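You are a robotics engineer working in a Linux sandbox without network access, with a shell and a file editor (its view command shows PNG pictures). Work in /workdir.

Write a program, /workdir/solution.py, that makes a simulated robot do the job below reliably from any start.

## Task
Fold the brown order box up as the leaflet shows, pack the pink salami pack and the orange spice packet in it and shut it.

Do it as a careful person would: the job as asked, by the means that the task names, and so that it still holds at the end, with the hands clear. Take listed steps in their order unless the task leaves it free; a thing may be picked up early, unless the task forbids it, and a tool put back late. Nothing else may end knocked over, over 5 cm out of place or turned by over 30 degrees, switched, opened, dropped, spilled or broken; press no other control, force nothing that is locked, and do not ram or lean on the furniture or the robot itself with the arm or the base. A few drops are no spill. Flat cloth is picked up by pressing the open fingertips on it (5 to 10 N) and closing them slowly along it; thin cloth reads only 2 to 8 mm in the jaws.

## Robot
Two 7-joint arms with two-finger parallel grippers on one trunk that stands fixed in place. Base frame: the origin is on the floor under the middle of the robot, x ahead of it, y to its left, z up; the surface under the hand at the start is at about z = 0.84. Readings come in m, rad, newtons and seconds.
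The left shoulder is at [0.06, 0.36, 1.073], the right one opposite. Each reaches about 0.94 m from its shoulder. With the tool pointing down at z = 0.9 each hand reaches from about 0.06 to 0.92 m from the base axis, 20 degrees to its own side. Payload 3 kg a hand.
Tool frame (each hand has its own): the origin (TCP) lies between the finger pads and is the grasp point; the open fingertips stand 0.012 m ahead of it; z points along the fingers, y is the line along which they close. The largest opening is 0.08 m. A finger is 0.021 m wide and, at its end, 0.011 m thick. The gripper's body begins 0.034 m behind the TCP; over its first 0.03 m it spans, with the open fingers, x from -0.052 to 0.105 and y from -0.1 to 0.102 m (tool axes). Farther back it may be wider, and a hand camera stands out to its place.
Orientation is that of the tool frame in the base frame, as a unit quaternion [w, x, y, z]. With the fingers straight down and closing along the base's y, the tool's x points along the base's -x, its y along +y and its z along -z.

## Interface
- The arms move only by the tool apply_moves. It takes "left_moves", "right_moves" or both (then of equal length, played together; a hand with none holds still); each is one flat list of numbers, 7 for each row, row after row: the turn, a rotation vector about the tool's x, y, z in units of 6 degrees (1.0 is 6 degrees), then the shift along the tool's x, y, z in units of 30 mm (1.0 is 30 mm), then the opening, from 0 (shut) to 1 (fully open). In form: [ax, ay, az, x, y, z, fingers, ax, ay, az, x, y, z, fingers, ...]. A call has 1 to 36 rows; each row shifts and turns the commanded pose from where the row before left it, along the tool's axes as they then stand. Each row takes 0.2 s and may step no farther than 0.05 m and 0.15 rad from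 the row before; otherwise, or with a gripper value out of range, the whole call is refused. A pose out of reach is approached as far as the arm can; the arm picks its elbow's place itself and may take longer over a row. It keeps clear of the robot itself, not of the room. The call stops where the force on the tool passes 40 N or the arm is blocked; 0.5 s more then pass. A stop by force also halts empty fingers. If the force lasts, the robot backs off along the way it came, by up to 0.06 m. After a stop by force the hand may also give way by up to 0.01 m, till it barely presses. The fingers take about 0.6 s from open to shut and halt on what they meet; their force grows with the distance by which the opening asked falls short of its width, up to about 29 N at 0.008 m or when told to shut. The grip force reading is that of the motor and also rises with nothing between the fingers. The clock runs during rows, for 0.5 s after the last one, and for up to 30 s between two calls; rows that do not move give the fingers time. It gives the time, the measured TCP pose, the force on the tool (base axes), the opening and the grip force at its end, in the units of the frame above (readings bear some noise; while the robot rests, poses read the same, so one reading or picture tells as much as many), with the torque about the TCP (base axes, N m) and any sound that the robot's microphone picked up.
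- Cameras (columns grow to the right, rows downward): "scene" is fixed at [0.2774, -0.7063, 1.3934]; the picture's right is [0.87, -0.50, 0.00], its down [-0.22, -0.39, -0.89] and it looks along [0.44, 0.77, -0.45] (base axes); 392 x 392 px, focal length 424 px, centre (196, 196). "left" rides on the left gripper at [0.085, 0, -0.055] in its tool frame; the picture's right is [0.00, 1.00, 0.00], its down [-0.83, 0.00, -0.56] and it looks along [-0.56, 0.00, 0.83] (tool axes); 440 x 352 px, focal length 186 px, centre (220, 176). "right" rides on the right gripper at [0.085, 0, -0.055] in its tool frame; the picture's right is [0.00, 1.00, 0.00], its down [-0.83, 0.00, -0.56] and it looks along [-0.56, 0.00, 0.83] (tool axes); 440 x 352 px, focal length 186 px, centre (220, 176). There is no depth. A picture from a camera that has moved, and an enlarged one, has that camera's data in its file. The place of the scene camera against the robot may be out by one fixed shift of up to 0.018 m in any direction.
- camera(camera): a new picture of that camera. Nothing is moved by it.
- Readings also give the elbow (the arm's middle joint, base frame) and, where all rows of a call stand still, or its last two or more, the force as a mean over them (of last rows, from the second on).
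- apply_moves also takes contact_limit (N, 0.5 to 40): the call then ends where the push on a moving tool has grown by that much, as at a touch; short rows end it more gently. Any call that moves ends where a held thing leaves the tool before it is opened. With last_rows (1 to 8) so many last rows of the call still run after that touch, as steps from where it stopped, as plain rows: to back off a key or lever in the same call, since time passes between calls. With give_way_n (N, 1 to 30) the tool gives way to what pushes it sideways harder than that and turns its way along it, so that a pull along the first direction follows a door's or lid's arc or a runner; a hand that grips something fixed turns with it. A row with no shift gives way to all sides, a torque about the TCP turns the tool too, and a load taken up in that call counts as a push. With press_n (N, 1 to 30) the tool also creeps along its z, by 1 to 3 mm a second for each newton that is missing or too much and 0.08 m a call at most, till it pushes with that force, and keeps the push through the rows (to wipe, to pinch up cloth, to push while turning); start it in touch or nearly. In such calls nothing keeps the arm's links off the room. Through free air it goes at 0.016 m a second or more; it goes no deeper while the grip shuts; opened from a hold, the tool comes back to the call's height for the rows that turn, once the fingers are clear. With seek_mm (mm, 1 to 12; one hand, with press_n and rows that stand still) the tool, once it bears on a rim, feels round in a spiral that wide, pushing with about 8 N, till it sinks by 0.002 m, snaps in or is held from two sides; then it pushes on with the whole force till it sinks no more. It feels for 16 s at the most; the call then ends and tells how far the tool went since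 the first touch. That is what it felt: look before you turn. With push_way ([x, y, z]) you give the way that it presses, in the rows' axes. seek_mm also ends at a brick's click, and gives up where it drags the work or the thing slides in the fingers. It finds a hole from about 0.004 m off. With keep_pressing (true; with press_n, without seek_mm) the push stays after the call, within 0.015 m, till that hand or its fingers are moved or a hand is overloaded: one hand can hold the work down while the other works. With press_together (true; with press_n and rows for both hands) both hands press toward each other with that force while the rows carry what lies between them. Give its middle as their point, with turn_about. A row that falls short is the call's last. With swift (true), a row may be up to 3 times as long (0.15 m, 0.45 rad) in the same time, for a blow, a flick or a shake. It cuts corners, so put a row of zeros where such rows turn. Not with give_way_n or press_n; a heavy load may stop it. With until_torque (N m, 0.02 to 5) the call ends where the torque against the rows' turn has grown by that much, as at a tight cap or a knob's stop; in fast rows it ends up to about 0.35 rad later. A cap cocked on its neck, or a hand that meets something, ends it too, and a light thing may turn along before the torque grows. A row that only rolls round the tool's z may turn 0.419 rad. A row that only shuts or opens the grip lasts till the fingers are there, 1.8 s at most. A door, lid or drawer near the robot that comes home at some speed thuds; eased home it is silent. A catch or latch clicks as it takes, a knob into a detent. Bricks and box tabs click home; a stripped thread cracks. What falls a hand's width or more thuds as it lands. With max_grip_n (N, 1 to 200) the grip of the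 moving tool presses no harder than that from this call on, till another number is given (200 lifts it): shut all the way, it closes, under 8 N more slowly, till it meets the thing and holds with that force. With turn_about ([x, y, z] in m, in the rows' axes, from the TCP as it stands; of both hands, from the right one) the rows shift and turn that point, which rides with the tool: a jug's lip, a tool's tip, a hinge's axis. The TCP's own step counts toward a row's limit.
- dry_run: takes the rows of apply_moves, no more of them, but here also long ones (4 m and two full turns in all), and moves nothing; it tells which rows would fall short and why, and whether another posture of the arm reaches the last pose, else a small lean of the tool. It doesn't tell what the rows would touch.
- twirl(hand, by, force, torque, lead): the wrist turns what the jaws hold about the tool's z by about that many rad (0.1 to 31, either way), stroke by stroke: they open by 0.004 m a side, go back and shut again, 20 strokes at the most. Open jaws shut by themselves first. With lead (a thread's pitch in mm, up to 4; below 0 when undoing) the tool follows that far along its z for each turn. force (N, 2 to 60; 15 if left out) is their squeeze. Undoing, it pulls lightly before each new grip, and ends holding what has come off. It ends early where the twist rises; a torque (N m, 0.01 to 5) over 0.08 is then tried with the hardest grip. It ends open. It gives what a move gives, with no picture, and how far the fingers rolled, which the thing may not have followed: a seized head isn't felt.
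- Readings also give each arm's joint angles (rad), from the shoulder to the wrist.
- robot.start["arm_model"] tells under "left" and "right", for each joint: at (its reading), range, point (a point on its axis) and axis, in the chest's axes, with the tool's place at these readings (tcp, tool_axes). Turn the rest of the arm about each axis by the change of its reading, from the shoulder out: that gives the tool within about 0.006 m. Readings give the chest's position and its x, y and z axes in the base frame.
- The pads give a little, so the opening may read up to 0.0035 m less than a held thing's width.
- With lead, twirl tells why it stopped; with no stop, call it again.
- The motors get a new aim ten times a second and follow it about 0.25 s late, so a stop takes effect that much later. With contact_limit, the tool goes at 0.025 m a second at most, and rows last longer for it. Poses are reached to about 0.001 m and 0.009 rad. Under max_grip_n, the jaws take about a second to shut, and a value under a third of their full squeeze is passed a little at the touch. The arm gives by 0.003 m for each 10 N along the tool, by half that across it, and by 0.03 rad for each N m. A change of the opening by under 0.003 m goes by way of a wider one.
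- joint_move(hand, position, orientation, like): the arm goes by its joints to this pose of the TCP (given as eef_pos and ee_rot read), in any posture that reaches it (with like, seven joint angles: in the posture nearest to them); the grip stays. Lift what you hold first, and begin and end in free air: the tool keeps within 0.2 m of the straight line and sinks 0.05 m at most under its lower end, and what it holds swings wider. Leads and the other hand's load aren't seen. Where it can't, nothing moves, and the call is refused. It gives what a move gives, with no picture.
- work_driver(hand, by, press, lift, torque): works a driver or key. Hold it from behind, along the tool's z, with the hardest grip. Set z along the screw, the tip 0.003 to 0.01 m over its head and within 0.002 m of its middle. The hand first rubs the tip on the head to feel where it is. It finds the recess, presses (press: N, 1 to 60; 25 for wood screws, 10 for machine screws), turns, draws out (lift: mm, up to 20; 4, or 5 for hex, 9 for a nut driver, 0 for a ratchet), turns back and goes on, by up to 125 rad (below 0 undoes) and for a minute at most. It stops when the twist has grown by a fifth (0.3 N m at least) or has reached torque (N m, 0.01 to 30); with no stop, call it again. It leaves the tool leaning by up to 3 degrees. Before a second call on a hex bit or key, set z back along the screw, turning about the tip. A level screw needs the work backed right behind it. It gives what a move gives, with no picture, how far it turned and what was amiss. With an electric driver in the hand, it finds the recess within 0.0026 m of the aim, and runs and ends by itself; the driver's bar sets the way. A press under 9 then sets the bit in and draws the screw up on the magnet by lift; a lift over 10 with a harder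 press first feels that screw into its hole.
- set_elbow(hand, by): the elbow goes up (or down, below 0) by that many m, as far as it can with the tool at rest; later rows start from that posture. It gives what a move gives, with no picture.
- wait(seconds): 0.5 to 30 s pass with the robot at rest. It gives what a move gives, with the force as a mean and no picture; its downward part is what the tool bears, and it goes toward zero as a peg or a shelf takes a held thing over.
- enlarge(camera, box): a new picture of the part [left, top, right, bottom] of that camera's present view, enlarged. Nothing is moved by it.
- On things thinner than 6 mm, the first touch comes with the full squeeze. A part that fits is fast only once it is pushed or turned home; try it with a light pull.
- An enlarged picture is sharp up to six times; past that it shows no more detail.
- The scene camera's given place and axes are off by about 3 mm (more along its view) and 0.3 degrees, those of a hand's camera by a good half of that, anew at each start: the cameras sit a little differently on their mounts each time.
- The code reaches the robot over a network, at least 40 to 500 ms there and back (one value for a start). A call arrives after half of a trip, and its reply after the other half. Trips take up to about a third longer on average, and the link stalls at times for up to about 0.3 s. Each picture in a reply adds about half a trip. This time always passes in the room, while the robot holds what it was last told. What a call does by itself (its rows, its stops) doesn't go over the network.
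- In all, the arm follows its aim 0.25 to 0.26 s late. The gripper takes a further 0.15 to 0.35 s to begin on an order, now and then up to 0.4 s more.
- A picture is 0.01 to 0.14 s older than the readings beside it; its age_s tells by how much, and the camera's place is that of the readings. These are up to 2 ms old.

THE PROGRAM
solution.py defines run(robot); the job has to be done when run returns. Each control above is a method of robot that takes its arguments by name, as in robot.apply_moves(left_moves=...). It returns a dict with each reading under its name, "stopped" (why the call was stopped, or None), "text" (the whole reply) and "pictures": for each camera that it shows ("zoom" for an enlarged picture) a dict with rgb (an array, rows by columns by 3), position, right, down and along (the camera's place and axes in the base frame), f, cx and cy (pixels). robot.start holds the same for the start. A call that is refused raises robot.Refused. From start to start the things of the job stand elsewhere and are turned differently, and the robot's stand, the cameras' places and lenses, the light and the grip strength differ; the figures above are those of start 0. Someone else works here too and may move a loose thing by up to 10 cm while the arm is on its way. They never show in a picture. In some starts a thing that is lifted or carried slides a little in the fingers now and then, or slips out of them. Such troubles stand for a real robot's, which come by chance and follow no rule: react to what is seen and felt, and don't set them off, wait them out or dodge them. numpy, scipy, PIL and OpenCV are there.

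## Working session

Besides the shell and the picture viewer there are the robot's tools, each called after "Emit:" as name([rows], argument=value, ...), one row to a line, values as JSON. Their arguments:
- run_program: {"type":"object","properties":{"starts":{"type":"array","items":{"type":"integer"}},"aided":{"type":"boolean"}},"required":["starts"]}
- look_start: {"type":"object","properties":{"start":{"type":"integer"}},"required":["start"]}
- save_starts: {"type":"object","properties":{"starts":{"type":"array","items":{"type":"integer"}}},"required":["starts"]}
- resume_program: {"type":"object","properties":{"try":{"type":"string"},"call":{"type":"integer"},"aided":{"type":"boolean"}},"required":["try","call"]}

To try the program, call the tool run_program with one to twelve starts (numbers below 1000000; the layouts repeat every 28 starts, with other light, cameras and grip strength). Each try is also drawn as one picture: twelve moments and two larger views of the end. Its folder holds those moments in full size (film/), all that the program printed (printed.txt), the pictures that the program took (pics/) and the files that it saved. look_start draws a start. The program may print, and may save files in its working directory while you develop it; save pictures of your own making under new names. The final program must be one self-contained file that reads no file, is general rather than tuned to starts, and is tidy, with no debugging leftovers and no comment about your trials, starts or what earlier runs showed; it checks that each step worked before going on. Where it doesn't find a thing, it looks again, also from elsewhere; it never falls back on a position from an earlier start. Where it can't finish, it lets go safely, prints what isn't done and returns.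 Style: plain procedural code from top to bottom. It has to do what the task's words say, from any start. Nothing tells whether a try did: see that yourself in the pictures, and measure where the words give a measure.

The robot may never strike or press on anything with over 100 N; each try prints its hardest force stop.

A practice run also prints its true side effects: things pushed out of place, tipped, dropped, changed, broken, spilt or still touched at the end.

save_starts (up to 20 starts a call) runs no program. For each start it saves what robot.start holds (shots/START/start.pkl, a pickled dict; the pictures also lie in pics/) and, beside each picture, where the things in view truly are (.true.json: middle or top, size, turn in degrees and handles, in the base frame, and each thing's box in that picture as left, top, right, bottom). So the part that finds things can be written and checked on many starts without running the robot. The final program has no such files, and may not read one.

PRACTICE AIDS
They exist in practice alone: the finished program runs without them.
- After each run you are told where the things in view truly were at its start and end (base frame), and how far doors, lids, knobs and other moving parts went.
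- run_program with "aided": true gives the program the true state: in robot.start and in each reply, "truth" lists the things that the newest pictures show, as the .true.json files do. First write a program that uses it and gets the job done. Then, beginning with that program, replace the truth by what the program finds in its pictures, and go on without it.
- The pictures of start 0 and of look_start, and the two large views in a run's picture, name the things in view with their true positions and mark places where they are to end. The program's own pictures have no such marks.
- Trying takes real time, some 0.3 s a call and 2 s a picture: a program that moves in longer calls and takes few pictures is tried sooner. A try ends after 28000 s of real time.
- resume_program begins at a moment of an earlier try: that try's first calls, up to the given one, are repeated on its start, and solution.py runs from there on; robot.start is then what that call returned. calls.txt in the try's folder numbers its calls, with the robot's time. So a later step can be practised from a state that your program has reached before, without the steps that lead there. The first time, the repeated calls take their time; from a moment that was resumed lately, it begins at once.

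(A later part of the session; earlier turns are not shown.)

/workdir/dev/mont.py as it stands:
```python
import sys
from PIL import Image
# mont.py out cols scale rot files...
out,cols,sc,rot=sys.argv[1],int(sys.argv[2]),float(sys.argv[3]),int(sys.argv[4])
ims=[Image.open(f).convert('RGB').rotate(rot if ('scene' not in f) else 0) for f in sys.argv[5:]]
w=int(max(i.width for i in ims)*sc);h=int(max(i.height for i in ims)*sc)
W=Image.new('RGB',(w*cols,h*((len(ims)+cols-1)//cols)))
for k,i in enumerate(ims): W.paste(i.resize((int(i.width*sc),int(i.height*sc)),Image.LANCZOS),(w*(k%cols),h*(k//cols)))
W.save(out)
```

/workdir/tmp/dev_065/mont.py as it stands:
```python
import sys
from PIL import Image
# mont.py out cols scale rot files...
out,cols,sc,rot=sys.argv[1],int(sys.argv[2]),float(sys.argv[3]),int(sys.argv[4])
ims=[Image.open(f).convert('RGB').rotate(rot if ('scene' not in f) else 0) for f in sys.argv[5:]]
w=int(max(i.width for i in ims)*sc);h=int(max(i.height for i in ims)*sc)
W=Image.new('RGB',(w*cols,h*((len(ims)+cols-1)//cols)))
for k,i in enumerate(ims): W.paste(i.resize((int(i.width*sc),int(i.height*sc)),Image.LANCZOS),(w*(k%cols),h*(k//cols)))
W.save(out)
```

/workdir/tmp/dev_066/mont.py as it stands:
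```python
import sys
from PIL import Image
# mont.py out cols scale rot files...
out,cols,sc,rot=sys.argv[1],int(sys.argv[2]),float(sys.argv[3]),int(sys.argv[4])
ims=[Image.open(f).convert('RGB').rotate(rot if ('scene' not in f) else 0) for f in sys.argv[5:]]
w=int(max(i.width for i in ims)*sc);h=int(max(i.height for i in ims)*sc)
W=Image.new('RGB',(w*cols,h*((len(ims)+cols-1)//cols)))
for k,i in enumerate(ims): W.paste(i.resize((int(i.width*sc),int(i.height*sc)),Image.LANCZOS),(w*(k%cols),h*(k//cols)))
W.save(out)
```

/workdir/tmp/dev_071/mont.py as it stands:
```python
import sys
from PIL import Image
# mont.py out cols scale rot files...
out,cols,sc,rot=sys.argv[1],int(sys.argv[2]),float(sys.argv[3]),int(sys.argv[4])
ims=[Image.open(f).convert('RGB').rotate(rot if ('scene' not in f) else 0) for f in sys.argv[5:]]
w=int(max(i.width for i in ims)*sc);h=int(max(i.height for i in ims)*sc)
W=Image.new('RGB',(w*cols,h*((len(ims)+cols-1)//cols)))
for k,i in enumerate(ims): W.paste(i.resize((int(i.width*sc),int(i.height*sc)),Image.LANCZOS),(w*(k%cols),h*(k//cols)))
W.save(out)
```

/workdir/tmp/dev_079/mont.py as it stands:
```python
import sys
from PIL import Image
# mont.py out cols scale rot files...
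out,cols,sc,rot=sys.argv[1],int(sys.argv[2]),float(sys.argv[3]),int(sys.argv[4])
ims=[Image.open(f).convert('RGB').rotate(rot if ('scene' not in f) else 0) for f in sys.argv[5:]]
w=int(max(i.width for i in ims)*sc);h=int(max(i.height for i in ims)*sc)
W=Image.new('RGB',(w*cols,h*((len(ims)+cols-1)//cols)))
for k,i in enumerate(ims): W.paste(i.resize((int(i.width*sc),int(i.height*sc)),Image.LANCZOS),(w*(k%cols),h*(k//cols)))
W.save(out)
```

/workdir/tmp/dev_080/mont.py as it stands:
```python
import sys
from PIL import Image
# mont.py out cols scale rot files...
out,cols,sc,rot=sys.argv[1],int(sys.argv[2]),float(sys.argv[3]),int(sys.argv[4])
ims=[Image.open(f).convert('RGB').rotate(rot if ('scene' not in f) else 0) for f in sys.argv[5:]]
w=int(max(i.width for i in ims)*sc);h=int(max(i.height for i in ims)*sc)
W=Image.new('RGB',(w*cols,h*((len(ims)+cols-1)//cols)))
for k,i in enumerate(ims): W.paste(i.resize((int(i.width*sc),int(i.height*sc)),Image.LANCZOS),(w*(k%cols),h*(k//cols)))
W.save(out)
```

Emit:
run_program(starts=[127,87,134,133,309,112,91,86,101,102,103,108])

```text
start 127: the program ran to its end; ended at 799 s after 421 calls; force stops 0; side effects: none; picture: runs/084_start127/film.png
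truly, at the start (base frame, m): brown order box middle [0.689, 0.268, 0.841], turned -86.0 degrees; pink salami pack middle [0.697, -0.204, 0.853], turned 84.0 degrees; brown order box inside top [0.693, 0.269, 0.843], turned -86.0 degrees; orange spice packet middle [0.617, -0.184, 0.852], turned 75.0 degrees; brown order box front wall middle [0.612, 0.263, 0.841], turned to 0.0 degrees (shut 90.0, open 0.0); brown order box left front ear middle [0.606, 0.368, 0.841], turned to -0.0 degrees (shut 90.0, open 0.0); small steel tray middle [0.657, -0.197, 0.846], turned 80.0 degrees; brown order box right front ear middle [0.621, 0.159, 0.841], turned to -0.0 degrees (shut 90.0, open 0.0); brown order box left outer wall middle [0.681, 0.387, 0.841], turned to -0.0 degrees (shut 90.0, open 0.0); brown order box left wall top middle [0.679, 0.421, 0.841], turned to -0.0 degrees (shut 90.0, open 0.0); brown order box left inner wall middle [0.676, 0.454, 0.841], turned to -0.0 degrees (shut 90.0, open 0.0); brown order box right inner wall middle [0.701, 0.083, 0.841], turned to -0.0 degrees (shut 90.0, open 0.0); brown order box right outer wall middle [0.697, 0.15, 0.841], turned to -0.0 degrees (shut 90.0, open 0.0); brown order box right wall top middle [0.699, 0.116, 0.841], turned to -0.0 degrees (shut 90.0, open 0.0); brown order box back wall middle [0.766, 0.274, 0.841], turned to -0.0 degrees (shut 90.0, open 0.0); brown order box left back ear middle [0.757, 0.378, 0.841], turned to 0.0 degrees (shut 90.0, open 0.0)
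truly, at the end (base frame, m): brown order box middle [0.611, 0.144, 0.841], turned -89.0 degrees; brown order box left wall top middle [0.61, 0.229, 0.902], turned to 91.0 degrees (shut 90.0, open 0.0); brown order box right wall top middle [0.612, 0.058, 0.903], turned to 90.0 degrees (shut 90.0, open 0.0); brown order box left outer wall middle [0.61, 0.232, 0.872], turned to 89.5 degrees (shut 90.0, open 0.0); brown order box left inner wall middle [0.61, 0.225, 0.873], turned to 88.4 degrees (shut 90.0, open 0.0); brown order box right outer wall middle [0.612, 0.055, 0.872], turned to 89.5 degrees (shut 90.0, open 0.0); brown order box right inner wall middle [0.612, 0.062, 0.873], turned to 89.4 degrees (shut 90.0, open 0.0); brown order box lid middle [0.612, 0.144, 0.9], turned to 92.6 degrees (shut 90.0, open 0.0); brown order box back wall middle [0.657, 0.144, 0.872], turned to 90.4 degrees (shut 90.0, open 0.0); small steel tray middle [0.657, -0.197, 0.846], turned 80.0 degrees; brown order box front wall middle [0.564, 0.143, 0.872], turned to 90.1 degrees (shut 90.0, open 0.0); order box leaflet middle [0.912, -0.104, 0.973], turned -92.0 degrees
truly, parts that move: brown order box front wall turns from 90 (shut) to 0 (open) degrees: 0 at the start, -0.4 to 150.5 on the way, 90.1 at the end; brown order box left front ear turns from 90 (shut) to 0 (open) degrees: -0 at the start, -30.5 to 164.9 on the way, 89.4 at the end; brown order box right front ear turns from 90 (shut) to 0 (open) degrees: -0 at the start, -30.5 to 165.6 on the way, 89.3 at the end; brown order box left outer wall turns from 90 (shut) to 0 (open) degrees: -0 at the start, -1.4 to 90.4 on the way, 89.5 at the end; brown order box left wall top turns from 90 (shut) to 0 (open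) degrees: -0 at the start, -0 to 93.5 on the way, 91 at the end; brown order box left inner wall turns from 90 (shut) to 0 (open) degrees: -0 at the start, -0 to 110.6 on the way, 88.4 at the end; brown order box right inner wall turns from 90 (shut) to 0 (open) degrees: -0 at the start, -0 to 111.2 on the way, 89.4 at the end; brown order box right outer wall turns from 90 (shut) to 0 (open) degrees: -0 at the start, -0.2 to 90.4 on the way, 89.5 at the end
The box is folded, packed and shut.

start 87: the program ran to its end; ended at 973 s after 428 calls; force stops 0; side effects: none; picture: runs/084_start87/film.png
truly, at the start (base frame, m): brown order box middle [0.714, 0.318, 0.841], turned -63.0 degrees; pink salami pack middle [0.625, -0.047, 0.853], turned -176.0 degrees; brown order box inside top [0.717, 0.32, 0.843], turned -63.0 degrees; orange spice packet middle [0.62, -0.129, 0.852], turned 175.0 degrees; small steel tray middle [0.625, -0.087, 0.846], turned -180.0 degrees; brown order box left front ear middle [0.599, 0.377, 0.841], turned to -0.0 degrees (shut 90.0, open 0.0); brown order box left outer wall middle [0.66, 0.424, 0.841], turned to -0.0 degrees (shut 90.0, open 0.0); brown order box front wall middle [0.645, 0.283, 0.841], turned to 0.0 degrees (shut 90.0, open 0.0); brown order box left wall top middle [0.644, 0.454, 0.841], turned to -0.0 degrees (shut 90.0, open 0.0); order box leaflet middle [0.877, -0.115, 0.973], turned -90.0 degrees; brown order box left inner wall middle [0.63, 0.483, 0.841], turned to -0.0 degrees (shut 90.0, open 0.0); brown order box right front ear middle [0.694, 0.19, 0.841], turned to -0.0 degrees (shut 90.0, open 0.0); brown order box left back ear middle [0.733, 0.446, 0.841], turned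 to 0.0 degrees (shut 90.0, open 0.0); brown order box back wall middle [0.782, 0.353, 0.841], turned to -0.0 degrees (shut 90.0, open 0.0); brown order box right inner wall middle [0.798, 0.152, 0.841], turned to -0.0 degrees (shut 90.0, open 0.0); brown order box right wall top middle [0.783, 0.182, 0.841], turned to -0.0 degrees (shut 90.0, open 0.0)
truly, at the end (base frame, m): brown order box middle [0.574, 0.192, 0.841], turned -89.0 degrees; brown order box left wall top middle [0.572, 0.278, 0.902], turned to 91.0 degrees (shut 90.0, open 0.0); brown order box right wall top middle [0.576, 0.107, 0.902], turned to 90.6 degrees (shut 90.0, open 0.0); brown order box left outer wall middle [0.572, 0.281, 0.872], turned to 89.5 degrees (shut 90.0, open 0.0); brown order box right outer wall middle [0.576, 0.104, 0.872], turned to 89.5 degrees (shut 90.0, open 0.0); brown order box left inner wall middle [0.572, 0.274, 0.873], turned to 88.3 degrees (shut 90.0, open 0.0); brown order box right inner wall middle [0.576, 0.111, 0.873], turned to 88.8 degrees (shut 90.0, open 0.0); small steel tray middle [0.625, -0.087, 0.846], turned -180.0 degrees; brown order box lid middle [0.574, 0.192, 0.9], turned to 92.0 degrees (shut 90.0, open 0.0); brown order box back wall middle [0.62, 0.194, 0.872], turned to 90.9 degrees (shut 90.0, open 0.0); brown order box front wall middle [0.527, 0.191, 0.872], turned to 89.5 degrees (shut 90.0, open 0.0); order box leaflet middle [0.877, -0.115, 0.973], turned -90.0 degrees
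truly, parts that move: brown order box left front ear turns from 90 (shut) to 0 (open) degrees: -0 at the start, -26.3 to 168.3 on the way, 89.4 at the end; brown order box left outer wall turns from 90 (shut) to 0 (open) degrees: -0 at the start, -1.4 to 90.3 on the way, 89.5 at the end; brown order box front wall turns from 90 (shut) to 0 (open) degrees: 0 at the start, -0.1 to 148.9 on the way, 89.5 at the end; brown order box left wall top turns from 90 (shut) to 0 (open) degrees: -0 at the start, -0.1 to 93.1 on the way, 91 at the end; brown order box left inner wall turns from 90 (shut) to 0 (open) degrees: -0 at the start, -0 to 110.5 on the way, 88.3 at the end; brown order box right front ear turns from 90 (shut) to 0 (open) degrees: -0 at the start, -26.3 to 172 on the way, 89.4 at the end; brown order box left back ear turns from 90 (shut) to 0 (open) degrees: 0 at the start, -2.9 to 157.1 on the way, 89.4 at the end; brown order box back wall turns from 90 (shut) to 0 (open) degrees: -0 at the start, -0 to 137.9 on the way, 90.9 at the end
The box is folded, packed and shut.

start 134: the program ran to its end; ended at 965 s after 430 calls; force stops 0; side effects: none; picture: runs/084_start134/film.png
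truly, at the start (base frame, m): brown order box middle [0.664, 0.378, 0.841], turned -57.0 degrees; pink salami pack middle [0.636, 0.019, 0.853], turned -169.0 degrees; brown order box inside top [0.668, 0.381, 0.843], turned -57.0 degrees; orange spice packet middle [0.641, -0.063, 0.852], turned -178.0 degrees; small steel tray middle [0.641, -0.02, 0.846], turned -173.0 degrees; brown order box left front ear middle [0.544, 0.425, 0.841], turned to -0.0 degrees (shut 90.0, open 0.0); brown order box left inner wall middle [0.563, 0.534, 0.841], turned to -0.0 degrees (shut 90.0, open 0.0); brown order box left wall top middle [0.581, 0.507, 0.841], turned to -0.0 degrees (shut 90.0, open 0.0); brown order box left outer wall middle [0.599, 0.478, 0.841], turned to -0.0 degrees (shut 90.0, open 0.0); brown order box front wall middle [0.6, 0.337, 0.841], turned to 0.0 degrees (shut 90.0, open 0.0); order box leaflet middle [0.863, -0.054, 0.973], turned -93.0 degrees; brown order box left back ear middle [0.67, 0.508, 0.841], turned to 0.0 degrees (shut 90.0, open 0.0); brown order box right front ear middle [0.659, 0.249, 0.841], turned to -0.0 degrees (shut 90.0, open 0.0); brown order box right inner wall middle [0.766, 0.223, 0.841], turned to -0.0 degrees (shut 90.0, open 0.0); brown order box back wall middle [0.729, 0.421, 0.841], turned to -0.0 degrees (shut 90.0, open 0.0); brown order box right wall top middle [0.748, 0.25, 0.841], turned to -0.0 degrees (shut 90.0, open 0.0)
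truly, at the end (base frame, m): brown order box middle [0.573, 0.226, 0.841], turned -88.0 degrees; brown order box left wall top middle [0.57, 0.311, 0.902], turned to 91.6 degrees (shut 90.0, open 0.0); brown order box right wall top middle [0.577, 0.141, 0.903], turned to 90.4 degrees (shut 90.0, open 0.0); brown order box left outer wall middle [0.57, 0.315, 0.872], turned to 89.5 degrees (shut 90.0, open 0.0); brown order box left inner wall middle [0.57, 0.308, 0.873], turned to 87.7 degrees (shut 90.0, open 0.0); brown order box right outer wall middle [0.577, 0.138, 0.872], turned to 89.5 degrees (shut 90.0, open 0.0); brown order box right inner wall middle [0.577, 0.145, 0.873], turned to 88.9 degrees (shut 90.0, open 0.0); small steel tray middle [0.641, -0.02, 0.846], turned -173.0 degrees; brown order box lid middle [0.574, 0.226, 0.9], turned to 92.1 degrees (shut 90.0, open 0.0); brown order box back wall middle [0.619, 0.228, 0.872], turned to 90.8 degrees (shut 90.0, open 0.0); brown order box front wall middle [0.527, 0.224, 0.872], turned to 89.7 degrees (shut 90.0, open 0.0); order box leaflet middle [0.863, -0.054, 0.973], turned -93.0 degrees
truly, parts that move: brown order box left front ear turns from 90 (shut) to 0 (open) degrees: -0 at the start, -30 to 164.8 on the way, 89.4 at the end; brown order box left inner wall turns from 90 (shut) to 0 (open) degrees: -0 at the start, -0.1 to 110.6 on the way, 87.7 at the end; brown order box left wall top turns from 90 (shut) to 0 (open) degrees: -0 at the start, -0.1 to 94.3 on the way, 91.6 at the end; brown order box left outer wall turns from 90 (shut) to 0 (open) degrees: -0 at the start, -1.4 to 90.4 on the way, 89.5 at the end; brown order box front wall turns from 90 (shut) to 0 (open) degrees: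 0 at the start, -0.3 to 150.3 on the way, 89.7 at the end; brown order box left back ear turns from 90 (shut) to 0 (open) degrees: 0 at the start, -2.9 to 160.1 on the way, 89.4 at the end; brown order box right front ear turns from 90 (shut) to 0 (open) degrees: -0 at the start, -30 to 169.2 on the way, 89.3 at the end; brown order box right inner wall turns from 90 (shut) to 0 (open) degrees: -0 at the start, -0 to 110.3 on the way, 88.9 at the end
pack_spice: the fingers did not get down beside the spice packet
The box is folded, packed and shut.

start 133: the program ran to its end; ended at 902 s after 469 calls; force stops 0; side effects: none; picture: runs/084_start133/film.png
truly, at the start (base frame, m): brown order box middle [0.704, 0.385, 0.841], turned -65.0 degrees; pink salami pack middle [0.649, -0.096, 0.853], turned 26.0 degrees; brown order box inside top [0.708, 0.386, 0.843], turned -65.0 degrees; orange spice packet middle [0.623, -0.018, 0.852], turned 17.0 degrees; small steel tray middle [0.634, -0.059, 0.846], turned 22.0 degrees; order box leaflet middle [0.86, -0.047, 0.973], turned -90.0 degrees; brown order box left front ear middle [0.591, 0.447, 0.841], turned to -0.0 degrees (shut 90.0, open 0.0); brown order box right front ear middle [0.681, 0.257, 0.841], turned to -0.0 degrees (shut 90.0, open 0.0); brown order box front wall middle [0.635, 0.352, 0.841], turned to 0.0 degrees (shut 90.0, open 0.0); brown order box right inner wall middle [0.784, 0.216, 0.841], turned to -0.0 degrees (shut 90.0, open 0.0); brown order box right wall top middle [0.769, 0.246, 0.841], turned to -0.0 degrees (shut 90.0, open 0.0); brown order box left outer wall middle [0.654, 0.492, 0.841], turned to -0.0 degrees (shut 90.0, open 0.0); brown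 order box left wall top middle [0.639, 0.523, 0.841], turned to -0.0 degrees (shut 90.0, open 0.0); brown order box right outer wall middle [0.755, 0.277, 0.841], turned to -0.0 degrees (shut 90.0, open 0.0); brown order box left inner wall middle [0.625, 0.553, 0.841], turned to -0.0 degrees (shut 90.0, open 0.0)
truly, at the end (base frame, m): brown order box left wall top middle [0.57, 0.292, 0.903], turned to 87.2 degrees (shut 90.0, open 0.0); brown order box right wall top middle [0.572, 0.122, 0.903], turned to 87.6 degrees (shut 90.0, open 0.0); brown order box left outer wall middle [0.57, 0.296, 0.872], turned to 89.5 degrees (shut 90.0, open 0.0); brown order box right outer wall middle [0.572, 0.118, 0.872], turned to 89.5 degrees (shut 90.0, open 0.0); brown order box left inner wall middle [0.57, 0.288, 0.873], turned to 92.1 degrees (shut 90.0, open 0.0); brown order box right inner wall middle [0.572, 0.126, 0.873], turned to 91.7 degrees (shut 90.0, open 0.0); small steel tray middle [0.634, -0.059, 0.846], turned 22.0 degrees; brown order box lid middle [0.573, 0.207, 0.9], turned to 93.4 degrees (shut 90.0, open 0.0); brown order box back wall middle [0.618, 0.208, 0.872], turned to 89.6 degrees (shut 90.0, open 0.0); brown order box front wall middle [0.525, 0.206, 0.872], turned to 91.0 degrees (shut 90.0, open 0.0); order box leaflet middle [0.86, -0.047, 0.973], turned -90.0 degrees
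truly, parts that move: brown order box left front ear turns from 90 (shut) to 0 (open) degrees: -0 at the start, -24.6 to 162.8 on the way, 89.4 at the end; brown order box right front ear turns from 90 (shut) to 0 (open) degrees: -0 at the start, -24.6 to 165.9 on the way, 89.4 at the end; brown order box front wall turns from 90 (shut) to 0 (open) degrees: 0 at the start, 0 to 148.5 on the way, 91 at the end; brown order box right inner wall turns from 90 (shut) to 0 (open) degrees: -0 at the start, -0 to 111.7 on the way, 91.7 at the end; brown order box right wall top turns from 90 (shut) to 0 (open) degrees: -0 at the start, -0.1 to 89.9 on the way, 87.6 at the end; brown order box left outer wall turns from 90 (shut) to 0 (open) degrees: -0 at the start, -1.4 to 90.4 on the way, 89.5 at the end; brown order box left wall top turns from 90 (shut) to 0 (open) degrees: -0 at the start, -0 to 90.2 on the way, 87.2 at the end; brown order box right outer wall turns from 90 (shut) to 0 (open) degrees: -0 at the start, -0.2 to 90.4 on the way, 89.5 at the end
pack_spice: the right hand was stopped: stopped in row 6 (right hand): the held thing left the tool; the commanded pose is now the measured one
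The box is folded, packed and shut.

start 309: the program ran to its end; ended at 908 s after 481 calls; force stops 0; side effects: none; picture: runs/084_start309/film.png
truly, at the start (base frame, m): brown order box middle [0.251, 0.674, 0.841], turned -41.0 degrees; pink salami pack middle [0.594, 0.234, 0.853], turned -36.0 degrees; brown order box inside top [0.253, 0.677, 0.843], turned -41.0 degrees; orange spice packet middle [0.65, 0.294, 0.852], turned -45.0 degrees; brown order box right inner wall middle [0.391, 0.552, 0.841], turned to -0.0 degrees (shut 90.0, open 0.0); brown order box right front ear middle [0.281, 0.548, 0.841], turned to -0.0 degrees (shut 90.0, open 0.0); brown order box right wall top middle [0.366, 0.574, 0.841], turned to -0.0 degrees (shut 90.0, open 0.0); brown order box right outer wall middle [0.341, 0.596, 0.841], turned to -0.0 degrees (shut 90.0, open 0.0); brown order box right back ear middle [0.379, 0.662, 0.841], turned to 0.0 degrees (shut 90.0, open 0.0); brown order box front wall middle [0.201, 0.616, 0.841], turned to 0.0 degrees (shut 90.0, open 0.0); small steel tray middle [0.619, 0.264, 0.846], turned -40.0 degrees; brown order box right lid wing middle [0.425, 0.724, 0.841], turned to 0.0 degrees (shut 90.0, open 0.0); brown order box back wall middle [0.301, 0.732, 0.841], turned to -0.0 degrees (shut 90.0, open 0.0); brown order box left front ear middle [0.122, 0.685, 0.841], turned to -0.0 degrees (shut 90.0, open 0.0); brown order box lid middle [0.35, 0.789, 0.841], turned to -0.0 degrees (shut 90.0, open 0.0); order box leaflet middle [0.737, 0.503, 0.973], turned -45.0 degrees
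truly, at the end (base frame, m): brown order box left wall top middle [0.42, 0.581, 0.903], turned to 88.7 degrees (shut 90.0, open 0.0); brown order box right wall top middle [0.419, 0.411, 0.903], turned to 89.0 degrees (shut 90.0, open 0.0); brown order box right outer wall middle [0.419, 0.407, 0.872], turned to 89.5 degrees (shut 90.0, open 0.0); brown order box left outer wall middle [0.42, 0.585, 0.872], turned to 89.5 degrees (shut 90.0, open 0.0); brown order box right inner wall middle [0.419, 0.415, 0.873], turned to 90.3 degrees (shut 90.0, open 0.0); brown order box left inner wall middle [0.42, 0.577, 0.873], turned to 90.6 degrees (shut 90.0, open 0.0); brown order box lid middle [0.421, 0.496, 0.9], turned to 92.8 degrees (shut 90.0, open 0.0); brown order box back wall middle [0.466, 0.496, 0.872], turned to 90.1 degrees (shut 90.0, open 0.0); brown order box front wall middle [0.373, 0.496, 0.872], turned to 90.3 degrees (shut 90.0, open 0.0); small steel tray middle [0.619, 0.264, 0.846], turned -40.0 degrees; measuring jug middle [0.622, 0.948, 0.912], turned -45.0 degrees; order box leaflet middle [0.737, 0.503, 0.973], turned -45.0 degrees; washing-up liquid middle [0.523, 1.075, 0.952], turned -45.0 degrees
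truly, parts that move: brown order box right inner wall turns from 90 (shut) to 0 (open) degrees: -0 at the start, -0 to 110.7 on the way, 90.3 at the end; brown order box right front ear turns from 90 (shut) to 0 (open) degrees: -0 at the start, -30.2 to 170.2 on the way, 89.4 at the end; brown order box right wall top turns from 90 (shut) to 0 (open) degrees: -0 at the start, -0 to 93.6 on the way, 89 at the end; brown order box right outer wall turns from 90 (shut) to 0 (open) degrees: -0 at the start, -0.2 to 90.5 on the way, 89.5 at the end; brown order box right back ear turns from 90 (shut) to 0 (open) degrees: 0 at the start, -1.2 to 155.8 on the way, 89.4 at the end; brown order box front wall turns from 90 (shut) to 0 (open) degrees: 0 at the start, 0 to 150.2 on the way, 90.3 at the end; brown order box right lid wing turns from 90 (shut) to 0 (open) degrees: 0 at the start, -0.4 to 172 on the way, 90.5 at the end; brown order box back wall turns from 90 (shut) to 0 (open) degrees: -0 at the start, -0 to 138 on the way, 90.1 at the end
The box is folded, packed and shut.

start 112: the program ran to its end; ended at 844 s after 434 calls; force stops 0; side effects: none; picture: runs/084_start112/film.png
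truly, at the start (base frame, m): brown order box middle [0.689, 0.246, 0.841], turned -65.0 degrees; pink salami pack middle [0.683, -0.071, 0.853], turned 98.0 degrees; brown order box inside top [0.693, 0.248, 0.843], turned -65.0 degrees; orange spice packet middle [0.601, -0.073, 0.852], turned 89.0 degrees; order box leaflet middle [0.859, -0.193, 0.973], turned -87.0 degrees; small steel tray middle [0.643, -0.075, 0.846], turned 94.0 degrees; brown order box left front ear middle [0.577, 0.31, 0.841], turned to -0.0 degrees (shut 90.0, open 0.0); brown order box left inner wall middle [0.612, 0.415, 0.841], turned to -0.0 degrees (shut 90.0, open 0.0); brown order box left wall top middle [0.625, 0.385, 0.841], turned to -0.0 degrees (shut 90.0, open 0.0); brown order box left outer wall middle [0.64, 0.354, 0.841], turned to -0.0 degrees (shut 90.0, open 0.0); brown order box front wall middle [0.62, 0.214, 0.841], turned to 0.0 degrees (shut 90.0, open 0.0); brown order box right inner wall middle [0.767, 0.077, 0.841], turned to -0.0 degrees (shut 90.0, open 0.0); brown order box left back ear middle [0.714, 0.373, 0.841], turned to 0.0 degrees (shut 90.0, open 0.0); brown order box right wall top middle [0.753, 0.107, 0.841], turned to -0.0 degrees (shut 90.0, open 0.0); brown order box right front ear middle [0.665, 0.119, 0.841], turned to -0.0 degrees (shut 90.0, open 0.0); brown order box right outer wall middle [0.739, 0.138, 0.841], turned to -0.0 degrees (shut 90.0, open 0.0)
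truly, at the end (base frame, m): brown order box middle [0.578, 0.186, 0.841], turned -89.0 degrees; brown order box left wall top middle [0.577, 0.271, 0.903], turned to 90.2 degrees (shut 90.0, open 0.0); brown order box right wall top middle [0.579, 0.1, 0.903], turned to 89.6 degrees (shut 90.0, open 0.0); brown order box left outer wall middle [0.577, 0.274, 0.872], turned to 89.5 degrees (shut 90.0, open 0.0); brown order box right outer wall middle [0.579, 0.097, 0.872], turned to 89.5 degrees (shut 90.0, open 0.0); brown order box left inner wall middle [0.577, 0.267, 0.873], turned to 89.1 degrees (shut 90.0, open 0.0); brown order box right inner wall middle [0.579, 0.104, 0.873], turned to 89.7 degrees (shut 90.0, open 0.0); small steel tray middle [0.643, -0.075, 0.846], turned 94.0 degrees; brown order box lid middle [0.58, 0.186, 0.9], turned to 93.3 degrees (shut 90.0, open 0.0); brown order box back wall middle [0.625, 0.186, 0.872], turned to 89.6 degrees (shut 90.0, open 0.0); brown order box front wall middle [0.532, 0.185, 0.872], turned to 90.9 degrees (shut 90.0, open 0.0); order box leaflet middle [0.859, -0.193, 0.973], turned -87.0 degrees
truly, parts that move: brown order box left front ear turns from 90 (shut) to 0 (open) degrees: -0 at the start, -31.2 to 164.9 on the way, 89.4 at the end; brown order box left inner wall turns from 90 (shut) to 0 (open) degrees: -0 at the start, -0.1 to 109.9 on the way, 89.1 at the end; brown order box left wall top turns from 90 (shut) to 0 (open) degrees: -0 at the start, -0.1 to 92.7 on the way, 90.2 at the end; brown order box left outer wall turns from 90 (shut) to 0 (open) degrees: -0 at the start, -1.4 to 90.4 on the way, 89.5 at the end; brown order box front wall turns from 90 (shut) to 0 (open)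 degrees: 0 at the start, -0.4 to 150.7 on the way, 90.9 at the end; brown order box right inner wall turns from 90 (shut) to 0 (open) degrees: -0 at the start, -0 to 111.4 on the way, 89.7 at the end; brown order box left back ear turns from 90 (shut) to 0 (open) degrees: 0 at the start, -2.8 to 161.4 on the way, 89.4 at the end; brown order box right wall top turns from 90 (shut) to 0 (open) degrees: -0 at the start, -0 to 94 on the way, 89.6 at the end
lay_blank_ready: the flat box does not look as it should
lay_blank_ready: the flat box does not look as it should
The box is folded, packed and shut.

start 91: the program ran to its end; ended at 809 s after 420 calls; force stops 0; side effects: none; picture: runs/084_start91/film.png
truly, at the start (base frame, m): brown order box middle [0.67, 0.27, 0.841], turned -74.0 degrees; pink salami pack middle [0.677, -0.068, 0.853], turned -94.0 degrees; brown order box inside top [0.674, 0.271, 0.843], turned -74.0 degrees; orange spice packet middle [0.758, -0.084, 0.852], turned -103.0 degrees; small steel tray middle [0.717, -0.073, 0.846], turned -98.0 degrees; brown order box left front ear middle [0.569, 0.351, 0.841], turned to -0.0 degrees (shut 90.0, open 0.0); brown order box left wall top middle [0.628, 0.417, 0.841], turned to -0.0 degrees (shut 90.0, open 0.0); brown order box left outer wall middle [0.638, 0.385, 0.841], turned to -0.0 degrees (shut 90.0, open 0.0); brown order box left inner wall middle [0.619, 0.449, 0.841], turned to -0.0 degrees (shut 90.0, open 0.0); brown order box front wall middle [0.596, 0.25, 0.841], turned to 0.0 degrees (shut 90.0, open 0.0); order box leaflet middle [0.927, -0.115, 0.973], turned -90.0 degrees; brown order box left back ear middle [0.714, 0.392, 0.841],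 turned to 0.0 degrees (shut 90.0, open 0.0); brown order box right inner wall middle [0.72, 0.092, 0.841], turned to -0.0 degrees (shut 90.0, open 0.0); brown order box right wall top middle [0.711, 0.123, 0.841], turned to -0.0 degrees (shut 90.0, open 0.0); brown order box right front ear middle [0.626, 0.149, 0.841], turned to -0.0 degrees (shut 90.0, open 0.0); brown order box back wall middle [0.744, 0.291, 0.841], turned to -0.0 degrees (shut 90.0, open 0.0)
truly, at the end (base frame, m): brown order box middle [0.615, 0.165, 0.841], turned -89.0 degrees; brown order box right wall top middle [0.617, 0.08, 0.903], turned to 89.9 degrees (shut 90.0, open 0.0); brown order box left wall top middle [0.613, 0.25, 0.902], turned to 90.8 degrees (shut 90.0, open 0.0); brown order box right outer wall middle [0.617, 0.076, 0.872], turned to 89.5 degrees (shut 90.0, open 0.0); brown order box left outer wall middle [0.613, 0.253, 0.872], turned to 89.5 degrees (shut 90.0, open 0.0); brown order box right inner wall middle [0.617, 0.083, 0.873], turned to 89.4 degrees (shut 90.0, open 0.0); brown order box left inner wall middle [0.613, 0.246, 0.873], turned to 88.6 degrees (shut 90.0, open 0.0); small steel tray middle [0.717, -0.073, 0.846], turned -98.0 degrees; brown order box lid middle [0.616, 0.165, 0.9], turned to 92.2 degrees (shut 90.0, open 0.0); brown order box back wall middle [0.661, 0.166, 0.872], turned to 90.8 degrees (shut 90.0, open 0.0); brown order box front wall middle [0.568, 0.164, 0.872], turned to 89.7 degrees (shut 90.0, open 0.0); order box leaflet middle [0.927, -0.115, 0.973], turned -90.0 degrees
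truly, parts that move: brown order box left front ear turns from 90 (shut) to 0 (open) degrees: -0 at the start, -30.6 to 171.2 on the way, 89.4 at the end; brown order box left wall top turns from 90 (shut) to 0 (open) degrees: -0 at the start, -0 to 92.9 on the way, 90.8 at the end; brown order box left outer wall turns from 90 (shut) to 0 (open) degrees: -0 at the start, -1.4 to 90.4 on the way, 89.5 at the end; brown order box left inner wall turns from 90 (shut) to 0 (open) degrees: -0 at the start, -0 to 110.5 on the way, 88.6 at the end; brown order box front wall turns from 90 (shut) to 0 (open) degrees: 0 at the start, 0 to 150.4 on the way, 89.7 at the end; brown order box left back ear turns from 90 (shut) to 0 (open) degrees: 0 at the start, -2.9 to 156.1 on the way, 89.4 at the end; brown order box right inner wall turns from 90 (shut) to 0 (open) degrees: -0 at the start, -0 to 109.9 on the way, 89.4 at the end; brown order box right wall top turns from 90 (shut) to 0 (open) degrees: -0 at the start, -0 to 94.5 on the way, 89.9 at the end
The box is folded, packed and shut.

start 86: the program ran to its end; ended at 765 s after 408 calls; force stops 1, the hardest at 40 N; side effects: none; picture: runs/084_start86/film.png
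truly, at the start (base frame, m): brown order box middle [0.622, 0.245, 0.841], turned -69.0 degrees; pink salami pack middle [0.621, -0.166, 0.853], turned -84.0 degrees; brown order box inside top [0.626, 0.247, 0.843], turned -69.0 degrees; orange spice packet middle [0.703, -0.168, 0.852], turned -93.0 degrees; small steel tray middle [0.661, -0.165, 0.846], turned -88.0 degrees; order box leaflet middle [0.865, -0.161, 0.973], turned -90.0 degrees; brown order box right inner wall middle [0.69, 0.072, 0.841], turned to -0.0 degrees (shut 90.0, open 0.0); brown order box front wall middle [0.551, 0.217, 0.841], turned to 0.0 degrees (shut 90.0, open 0.0); brown order box left front ear middle [0.514, 0.316, 0.841], turned to -0.0 degrees (shut 90.0, open 0.0); brown order box right wall top middle [0.678, 0.103, 0.841], turned to -0.0 degrees (shut 90.0, open 0.0); brown order box right front ear middle [0.59, 0.12, 0.841], turned to -0.0 degrees (shut 90.0, open 0.0); brown order box left outer wall middle [0.579, 0.356, 0.841], turned to -0.0 degrees (shut 90.0, open 0.0); brown order box left wall top middle [0.567, 0.388, 0.841], turned to -0.0 degrees (shut 90.0, open 0.0); brown order box right outer wall middle [0.666, 0.134, 0.841], turned to -0.0 degrees (shut 90.0, open 0.0); brown order box left inner wall middle [0.555, 0.418, 0.841], turned to -0.0 degrees (shut 90.0, open 0.0); brown order box back wall middle [0.694, 0.273, 0.841], turned to -0.0 degrees (shut 90.0, open 0.0)
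truly, at the end (base frame, m): brown order box left wall top middle [0.592, 0.269, 0.903], turned to 89.0 degrees (shut 90.0, open 0.0); brown order box right wall top middle [0.589, 0.099, 0.903], turned to 89.1 degrees (shut 90.0, open 0.0); brown order box left outer wall middle [0.592, 0.272, 0.872], turned to 89.5 degrees (shut 90.0, open 0.0); brown order box left inner wall middle [0.591, 0.265, 0.873], turned to 90.3 degrees (shut 90.0, open 0.0); brown order box right outer wall middle [0.589, 0.095, 0.872], turned to 89.5 degrees (shut 90.0, open 0.0); brown order box right inner wall middle [0.589, 0.102, 0.873], turned to 90.3 degrees (shut 90.0, open 0.0); brown order box lid middle [0.593, 0.184, 0.9], turned to 93.6 degrees (shut 90.0, open 0.0); brown order box back wall middle [0.637, 0.183, 0.872], turned to 89.3 degrees (shut 90.0, open 0.0); brown order box front wall middle [0.544, 0.184, 0.872], turned to 91.2 degrees (shut 90.0, open 0.0); small steel tray middle [0.661, -0.165, 0.846], turned -88.0 degrees; order box leaflet middle [0.865, -0.161, 0.973], turned -90.0 degrees
truly, parts that move: brown order box right inner wall turns from 90 (shut) to 0 (open) degrees: -0 at the start, -0 to 110.9 on the way, 90.3 at the end; brown order box front wall turns from 90 (shut) to 0 (open) degrees: 0 at the start, -0.3 to 151 on the way, 91.2 at the end; brown order box left front ear turns from 90 (shut) to 0 (open) degrees: -0 at the start, -32 to 161.2 on the way, 89.4 at the end; brown order box right wall top turns from 90 (shut) to 0 (open) degrees: -0 at the start, -0 to 93.4 on the way, 89.1 at the end; brown order box right front ear turns from 90 (shut) to 0 (open) degrees: -0 at the start, -32 to 160.9 on the way, 89.4 at the end; brown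 order box left outer wall turns from 90 (shut) to 0 (open) degrees: -0 at the start, -1.4 to 90.4 on the way, 89.5 at the end; brown order box left wall top turns from 90 (shut) to 0 (open) degrees: -0 at the start, -0 to 92.4 on the way, 89 at the end; brown order box right outer wall turns from 90 (shut) to 0 (open) degrees: -0 at the start, -0.2 to 90.4 on the way, 89.5 at the end
The box is folded, packed and shut.

start 101: the program ran to its end; ended at 851 s after 409 calls; force stops 0; side effects: none; picture: runs/084_start101/film.png
truly, at the start (base frame, m): brown order box middle [0.657, 0.246, 0.841], turned -79.0 degrees; pink salami pack middle [0.648, -0.169, 0.853], turned -45.0 degrees; brown order box inside top [0.661, 0.247, 0.843], turned -79.0 degrees; orange spice packet middle [0.713, -0.118, 0.852], turned -53.0 degrees; brown order box left front ear middle [0.562, 0.334, 0.841], turned to -0.0 degrees (shut 90.0, open 0.0); brown order box left outer wall middle [0.634, 0.363, 0.841], turned to -0.0 degrees (shut 90.0, open 0.0); small steel tray middle [0.678, -0.142, 0.846], turned -49.0 degrees; brown order box left wall top middle [0.627, 0.396, 0.841], turned to -0.0 degrees (shut 90.0, open 0.0); brown order box front wall middle [0.582, 0.231, 0.841], turned to -0.0 degrees (shut 90.0, open 0.0); brown order box left inner wall middle [0.62, 0.428, 0.841], turned to -0.0 degrees (shut 90.0, open 0.0); brown order box left back ear middle [0.71, 0.364, 0.841], turned to 0.0 degrees (shut 90.0, open 0.0); brown order box back wall middle [0.733, 0.261, 0.841], turned to -0.0 degrees (shut 90.0, open 0.0); brown order box right front ear middle [0.604, 0.128, 0.841], turned to -0.0 degrees (shut 90.0, open 0.0);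 brown order box left lid wing middle [0.786, 0.373, 0.841], turned to 0.0 degrees (shut 90.0, open 0.0); order box leaflet middle [0.927, -0.165, 0.973], turned -90.0 degrees; brown order box right outer wall middle [0.68, 0.129, 0.841], turned to -0.0 degrees (shut 90.0, open 0.0)
truly, at the end (base frame, m): brown order box left wall top middle [0.612, 0.222, 0.902], turned to 91.6 degrees (shut 90.0, open 0.0); brown order box right wall top middle [0.616, 0.052, 0.902], turned to 90.6 degrees (shut 90.0, open 0.0); brown order box left outer wall middle [0.612, 0.226, 0.872], turned to 89.5 degrees (shut 90.0, open 0.0); brown order box left lid wing middle [0.616, 0.214, 0.878], turned to 91.9 degrees (shut 90.0, open 0.0); brown order box left inner wall middle [0.613, 0.219, 0.873], turned to 87.7 degrees (shut 90.0, open 0.0); brown order box right outer wall middle [0.616, 0.049, 0.872], turned to 89.5 degrees (shut 90.0, open 0.0); brown order box right inner wall middle [0.616, 0.056, 0.873], turned to 88.7 degrees (shut 90.0, open 0.0); small steel tray middle [0.678, -0.142, 0.846], turned -49.0 degrees; brown order box lid middle [0.616, 0.137, 0.9], turned to 93.0 degrees (shut 90.0, open 0.0); brown order box back wall middle [0.661, 0.138, 0.872], turned to 89.9 degrees (shut 90.0, open 0.0); brown order box front wall middle [0.568, 0.136, 0.872], turned to 90.6 degrees (shut 90.0, open 0.0); order box leaflet middle [0.927, -0.165, 0.973], turned -90.0 degrees
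truly, parts that move: brown order box left front ear turns from 90 (shut) to 0 (open) degrees: -0 at the start, -32.3 to 168 on the way, 89.4 at the end; brown order box left outer wall turns from 90 (shut) to 0 (open) degrees: -0 at the start, -1.4 to 90.4 on the way, 89.5 at the end; brown order box left wall top turns from 90 (shut) to 0 (open) degrees: -0 at the start, -0 to 94 on the way, 91.6 at the end; brown order box front wall turns from 90 (shut) to 0 (open) degrees: -0 at the start, -0 to 151 on the way, 90.6 at the end; brown order box left inner wall turns from 90 (shut) to 0 (open) degrees: -0 at the start, -0 to 110 on the way, 87.7 at the end; brown order box left back ear turns from 90 (shut) to 0 (open) degrees: 0 at the start, -2.8 to 161 on the way, 89.4 at the end; brown order box back wall turns from 90 (shut) to 0 (open) degrees: -0 at the start, -0 to 137.9 on the way, 89.9 at the end; brown order box right front ear turns from 90 (shut) to 0 (open) degrees: -0 at the start, -32.3 to 163.3 on the way, 89.4 at the end
The box is folded, packed and shut.

start 102: the program ran to its end; ended at 860 s after 430 calls; force stops 0; side effects: none; picture: runs/084_start102/film.png
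truly, at the start (base frame, m): brown order box middle [0.638, 0.327, 0.841], turned -104.0 degrees; pink salami pack middle [0.667, -0.127, 0.853], turned 162.0 degrees; brown order box inside top [0.642, 0.326, 0.843], turned -104.0 degrees; orange spice packet middle [0.632, -0.201, 0.852], turned 153.0 degrees; small steel tray middle [0.652, -0.164, 0.846], turned 158.0 degrees; brown order box right front ear middle [0.539, 0.244, 0.841], turned to -0.0 degrees (shut 90.0, open 0.0); brown order box front wall middle [0.563, 0.346, 0.841], turned to 0.0 degrees (shut 90.0, open 0.0); brown order box right outer wall middle [0.608, 0.212, 0.841], turned to -0.0 degrees (shut 90.0, open 0.0); brown order box right wall top middle [0.6, 0.179, 0.841], turned to -0.0 degrees (shut 90.0, open 0.0); brown order box right inner wall middle [0.592, 0.147, 0.841], turned to -0.0 degrees (shut 90.0, open 0.0); order box leaflet middle [0.877, -0.115, 0.973], turned -90.0 degrees; brown order box left front ear middle [0.591, 0.448, 0.841], turned to -0.0 degrees (shut 90.0, open 0.0); brown order box right back ear middle [0.685, 0.207, 0.841], turned to 0.0 degrees (shut 90.0, open 0.0); brown order box back wall middle [0.712, 0.308, 0.841], turned to -0.0 degrees (shut 90.0, open 0.0); brown order box left outer wall middle [0.667, 0.443, 0.841], turned to -0.0 degrees (shut 90.0, open 0.0); brown order box left wall top middle [0.676, 0.475, 0.841], turned to -0.0 degrees (shut 90.0, open 0.0)
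truly, at the end (base frame, m): brown order box middle [0.585, 0.197, 0.841], turned -92.0 degrees; brown order box left wall top middle [0.588, 0.282, 0.903], turned to 89.9 degrees (shut 90.0, open 0.0); brown order box right wall top middle [0.582, 0.112, 0.903], turned to 88.6 degrees (shut 90.0, open 0.0); brown order box left outer wall middle [0.588, 0.285, 0.872], turned to 89.5 degrees (shut 90.0, open 0.0); brown order box right outer wall middle [0.582, 0.108, 0.872], turned to 89.5 degrees (shut 90.0, open 0.0); brown order box left inner wall middle [0.588, 0.278, 0.873], turned to 89.4 degrees (shut 90.0, open 0.0); brown order box right inner wall middle [0.583, 0.115, 0.873], turned to 90.8 degrees (shut 90.0, open 0.0); brown order box lid middle [0.587, 0.197, 0.9], turned to 93.2 degrees (shut 90.0, open 0.0); brown order box back wall middle [0.632, 0.195, 0.872], turned to 89.7 degrees (shut 90.0, open 0.0); brown order box front wall middle [0.539, 0.198, 0.872], turned to 90.8 degrees (shut 90.0, open 0.0); small steel tray middle [0.652, -0.164, 0.846], turned 158.0 degrees; order box leaflet middle [0.877, -0.115, 0.973], turned -90.0 degrees
truly, parts that move: brown order box right front ear turns from 90 (shut) to 0 (open) degrees: -0 at the start, -29.3 to 163 on the way, 89.3 at the end; brown order box front wall turns from 90 (shut) to 0 (open) degrees: 0 at the start, -0.3 to 150.1 on the way, 90.8 at the end; brown order box right outer wall turns from 90 (shut) to 0 (open) degrees: -0 at the start, -0.2 to 90.4 on the way, 89.5 at the end; brown order box right wall top turns from 90 (shut) to 0 (open) degrees: -0 at the start, -0 to 93.5 on the way, 88.6 at the end; brown order box right inner wall turns from 90 (shut) to 0 (open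) degrees: -0 at the start, -0 to 110.4 on the way, 90.8 at the end; brown order box left front ear turns from 90 (shut) to 0 (open) degrees: -0 at the start, -29.3 to 164.1 on the way, 89.4 at the end; brown order box right back ear turns from 90 (shut) to 0 (open) degrees: 0 at the start, -1.2 to 157.1 on the way, 89.3 at the end; brown order box back wall turns from 90 (shut) to 0 (open) degrees: -0 at the start, -0.6 to 137.9 on the way, 89.7 at the end
The box is folded, packed and shut.

start 103: the program ran to its end; ended at 760 s after 408 calls; force stops 0; side effects: none; picture: runs/084_start103/film.png
truly, at the start (base frame, m): brown order box middle [0.618, 0.208, 0.841], turned -53.0 degrees; pink salami pack middle [0.68, -0.15, 0.853], turned 89.0 degrees; brown order box inside top [0.621, 0.211, 0.843], turned -53.0 degrees; orange spice packet middle [0.599, -0.138, 0.852], turned 80.0 degrees; brown order box left outer wall middle [0.547, 0.304, 0.841], turned to -0.0 degrees (shut 90.0, open 0.0); brown order box left front ear middle [0.495, 0.247, 0.841], turned to -0.0 degrees (shut 90.0, open 0.0); brown order box left wall top middle [0.527, 0.331, 0.841], turned to -0.0 degrees (shut 90.0, open 0.0); brown order box left inner wall middle [0.507, 0.357, 0.841], turned to -0.0 degrees (shut 90.0, open 0.0); brown order box left back ear middle [0.616, 0.338, 0.841], turned to 0.0 degrees (shut 90.0, open 0.0); brown order box front wall middle [0.556, 0.162, 0.841], turned to 0.0 degrees (shut 90.0, open 0.0); small steel tray middle [0.64, -0.147, 0.846], turned 85.0 degrees; brown order box back wall middle [0.68, 0.254, 0.841], turned to -0.0 degrees (shut 90.0, open 0.0); brown order box left lid wing middle [0.681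, 0.378, 0.841], turned to 0.0 degrees (shut 90.0, open 0.0); brown order box lid middle [0.74, 0.299, 0.841], turned to -0.0 degrees (shut 90.0, open 0.0); brown order box right front ear middle [0.62, 0.079, 0.841], turned to -0.0 degrees (shut 90.0, open 0.0); order box leaflet middle [0.877, -0.165, 0.973], turned -90.0 degrees
truly, at the end (base frame, m): brown order box middle [0.581, 0.185, 0.841], turned -91.0 degrees; brown order box left wall top middle [0.583, 0.27, 0.903], turned to 90.0 degrees (shut 90.0, open 0.0); brown order box right wall top middle [0.579, 0.1, 0.903], turned to 89.1 degrees (shut 90.0, open 0.0); brown order box left outer wall middle [0.583, 0.273, 0.872], turned to 89.5 degrees (shut 90.0, open 0.0); brown order box right outer wall middle [0.579, 0.096, 0.872], turned to 89.5 degrees (shut 90.0, open 0.0); brown order box left inner wall middle [0.583, 0.266, 0.873], turned to 89.3 degrees (shut 90.0, open 0.0); brown order box right inner wall middle [0.579, 0.104, 0.873], turned to 90.3 degrees (shut 90.0, open 0.0); brown order box lid middle [0.583, 0.185, 0.9], turned to 93.5 degrees (shut 90.0, open 0.0); brown order box back wall middle [0.628, 0.184, 0.872], turned to 89.3 degrees (shut 90.0, open 0.0); small steel tray middle [0.64, -0.147, 0.846], turned 85.0 degrees; brown order box front wall middle [0.535, 0.186, 0.872], turned to 91.2 degrees (shut 90.0, open 0.0); order box leaflet middle [0.877, -0.165, 0.973], turned -90.0 degrees
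truly, parts that move: brown order box left outer wall turns from 90 (shut) to 0 (open) degrees: -0 at the start, -1.4 to 90.4 on the way, 89.5 at the end; brown order box left front ear turns from 90 (shut) to 0 (open) degrees: -0 at the start, -30.7 to 164 on the way, 89.4 at the end; brown order box left wall top turns from 90 (shut) to 0 (open) degrees: -0 at the start, -0 to 92.5 on the way, 90 at the end; brown order box left inner wall turns from 90 (shut) to 0 (open) degrees: -0 at the start, -0 to 109.9 on the way, 89.3 at the end; brown order box left back ear turns from 90 (shut) to 0 (open) degrees: 0 at the start, -3.1 to 163.5 on the way, 89.4 at the end; brown order box front wall turns from 90 (shut) to 0 (open) degrees: 0 at the start, -0.5 to 150.6 on the way, 91.2 at the end; brown order box back wall turns from 90 (shut) to 0 (open) degrees: -0 at the start, -0 to 138.1 on the way, 89.3 at the end; brown order box left lid wing turns from 90 (shut) to 0 (open) degrees: 0 at the start, -0.1 to 172 on the way, 91.7 at the end
The box is folded, packed and shut.

start 108: the program ran to its end; ended at 844 s after 421 calls; force stops 0; side effects: none; picture: runs/084_start108/film.png
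truly, at the start (base frame, m): brown order box middle [0.679, 0.269, 0.841], turned -87.0 degrees; pink salami pack middle [0.675, -0.131, 0.853], turned 68.0 degrees; brown order box inside top [0.683, 0.269, 0.843], turned -87.0 degrees; orange spice packet middle [0.604, -0.09, 0.852], turned 59.0 degrees; brown order box left front ear middle [0.599, 0.37, 0.841], turned to -0.0 degrees (shut 90.0, open 0.0); small steel tray middle [0.639, -0.113, 0.846], turned 64.0 degrees; brown order box left outer wall middle [0.674, 0.388, 0.841], turned to -0.0 degrees (shut 90.0, open 0.0); brown order box left wall top middle [0.673, 0.421, 0.841], turned to -0.0 degrees (shut 90.0, open 0.0); order box leaflet middle [0.877, -0.115, 0.973], turned -90.0 degrees; brown order box front wall middle [0.603, 0.265, 0.841], turned to 0.0 degrees (shut 90.0, open 0.0); brown order box left inner wall middle [0.671, 0.454, 0.841], turned to -0.0 degrees (shut 90.0, open 0.0); brown order box left back ear middle [0.75, 0.377, 0.841], turned to 0.0 degrees (shut 90.0, open 0.0); brown order box back wall middle [0.756, 0.272, 0.841], turned to -0.0 degrees (shut 90.0, open 0.0); brown order box right front ear middle [0.609, 0.16, 0.841], turned to -0.0 degrees (shut 90.0, open 0.0); brown order box right inner wall middle [0.688, 0.083, 0.841], turned to -0.0 degrees (shut 90.0, open 0.0); brown order box right outer wall middle [0.685, 0.15, 0.841], turned to -0.0 degrees (shut 90.0, open 0.0)
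truly, at the end (base frame, m): brown order box middle [0.576, 0.186, 0.841], turned -89.0 degrees; brown order box left wall top middle [0.575, 0.271, 0.902], turned to 91.0 degrees (shut 90.0, open 0.0); brown order box right wall top middle [0.577, 0.101, 0.903], turned to 90.4 degrees (shut 90.0, open 0.0); brown order box left outer wall middle [0.575, 0.274, 0.872], turned to 89.5 degrees (shut 90.0, open 0.0); brown order box left inner wall middle [0.575, 0.267, 0.873], turned to 88.3 degrees (shut 90.0, open 0.0); brown order box right outer wall middle [0.577, 0.097, 0.872], turned to 89.5 degrees (shut 90.0, open 0.0); brown order box right inner wall middle [0.577, 0.104, 0.873], turned to 88.9 degrees (shut 90.0, open 0.0); brown order box lid middle [0.578, 0.186, 0.9], turned to 93.3 degrees (shut 90.0, open 0.0); small steel tray middle [0.639, -0.113, 0.846], turned 64.0 degrees; brown order box back wall middle [0.623, 0.186, 0.872], turned to 89.6 degrees (shut 90.0, open 0.0); brown order box front wall middle [0.53, 0.185, 0.872], turned to 91.0 degrees (shut 90.0, open 0.0); order box leaflet middle [0.877, -0.115, 0.973], turned -90.0 degrees
truly, parts that move: brown order box left front ear turns from 90 (shut) to 0 (open) degrees: -0 at the start, -31.5 to 165.6 on the way, 89.4 at the end; brown order box left outer wall turns from 90 (shut) to 0 (open) degrees: -0 at the start, -1.4 to 90.4 on the way, 89.5 at the end; brown order box left wall top turns from 90 (shut) to 0 (open) degrees: -0 at the start, -0.2 to 93.7 on the way, 91 at the end; brown order box front wall turns from 90 (shut) to 0 (open) degrees: 0 at the start, -0.2 to 150.7 on the way, 91 at the end; brown order box left inner wall turns from 90 (shut) to 0 (open) degrees: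 -0 at the start, -0.2 to 110.2 on the way, 88.3 at the end; brown order box left back ear turns from 90 (shut) to 0 (open) degrees: 0 at the start, -3 to 160.2 on the way, 89.4 at the end; brown order box back wall turns from 90 (shut) to 0 (open) degrees: -0 at the start, -0 to 138 on the way, 89.6 at the end; brown order box right front ear turns from 90 (shut) to 0 (open) degrees: -0 at the start, -31.5 to 164.6 on the way, 89.4 at the end
The box is folded, packed and shut.
```

```bash
cd /workdir; F=""; for d in runs/084_*; do F="$F $(ls $d/pics/*left.png | tail -1)"; done; echo $F; python3 dev/mont.py tmp/m2.png 4 0.8 0 $F; ls runs/084_start133 runs/084_start133/film; grep -n -i "left the tool\|stop" runs/084_start133/calls.txt | head; grep -n -i "stop" runs/084_start86/calls.txt | head; grep -n -i "stop" runs/084_start134/calls.txt | head -20
```

```text
runs/084_start101/pics/460_left.png runs/084_start102/pics/480_left.png runs/084_start103/pics/457_left.png runs/084_start108/pics/470_left.png runs/084_start112/pics/485_left.png runs/084_start127/pics/471_left.png runs/084_start133/pics/519_left.png runs/084_start134/pics/480_left.png runs/084_start309/pics/532_left.png runs/084_start86/pics/457_left.png runs/084_start87/pics/478_left.png runs/084_start91/pics/469_left.png
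runs/084_start133:
calls.txt
film
film.png
pics
printed.txt
solution.py

runs/084_start133/film:
00_0s.png
01_40s.png
02_73s.png
03_112s.png
04_166s.png
05_211s.png
06_297s.png
07_367s.png
08_505s.png
09_698s.png
10_778s.png
11_902s.png
```

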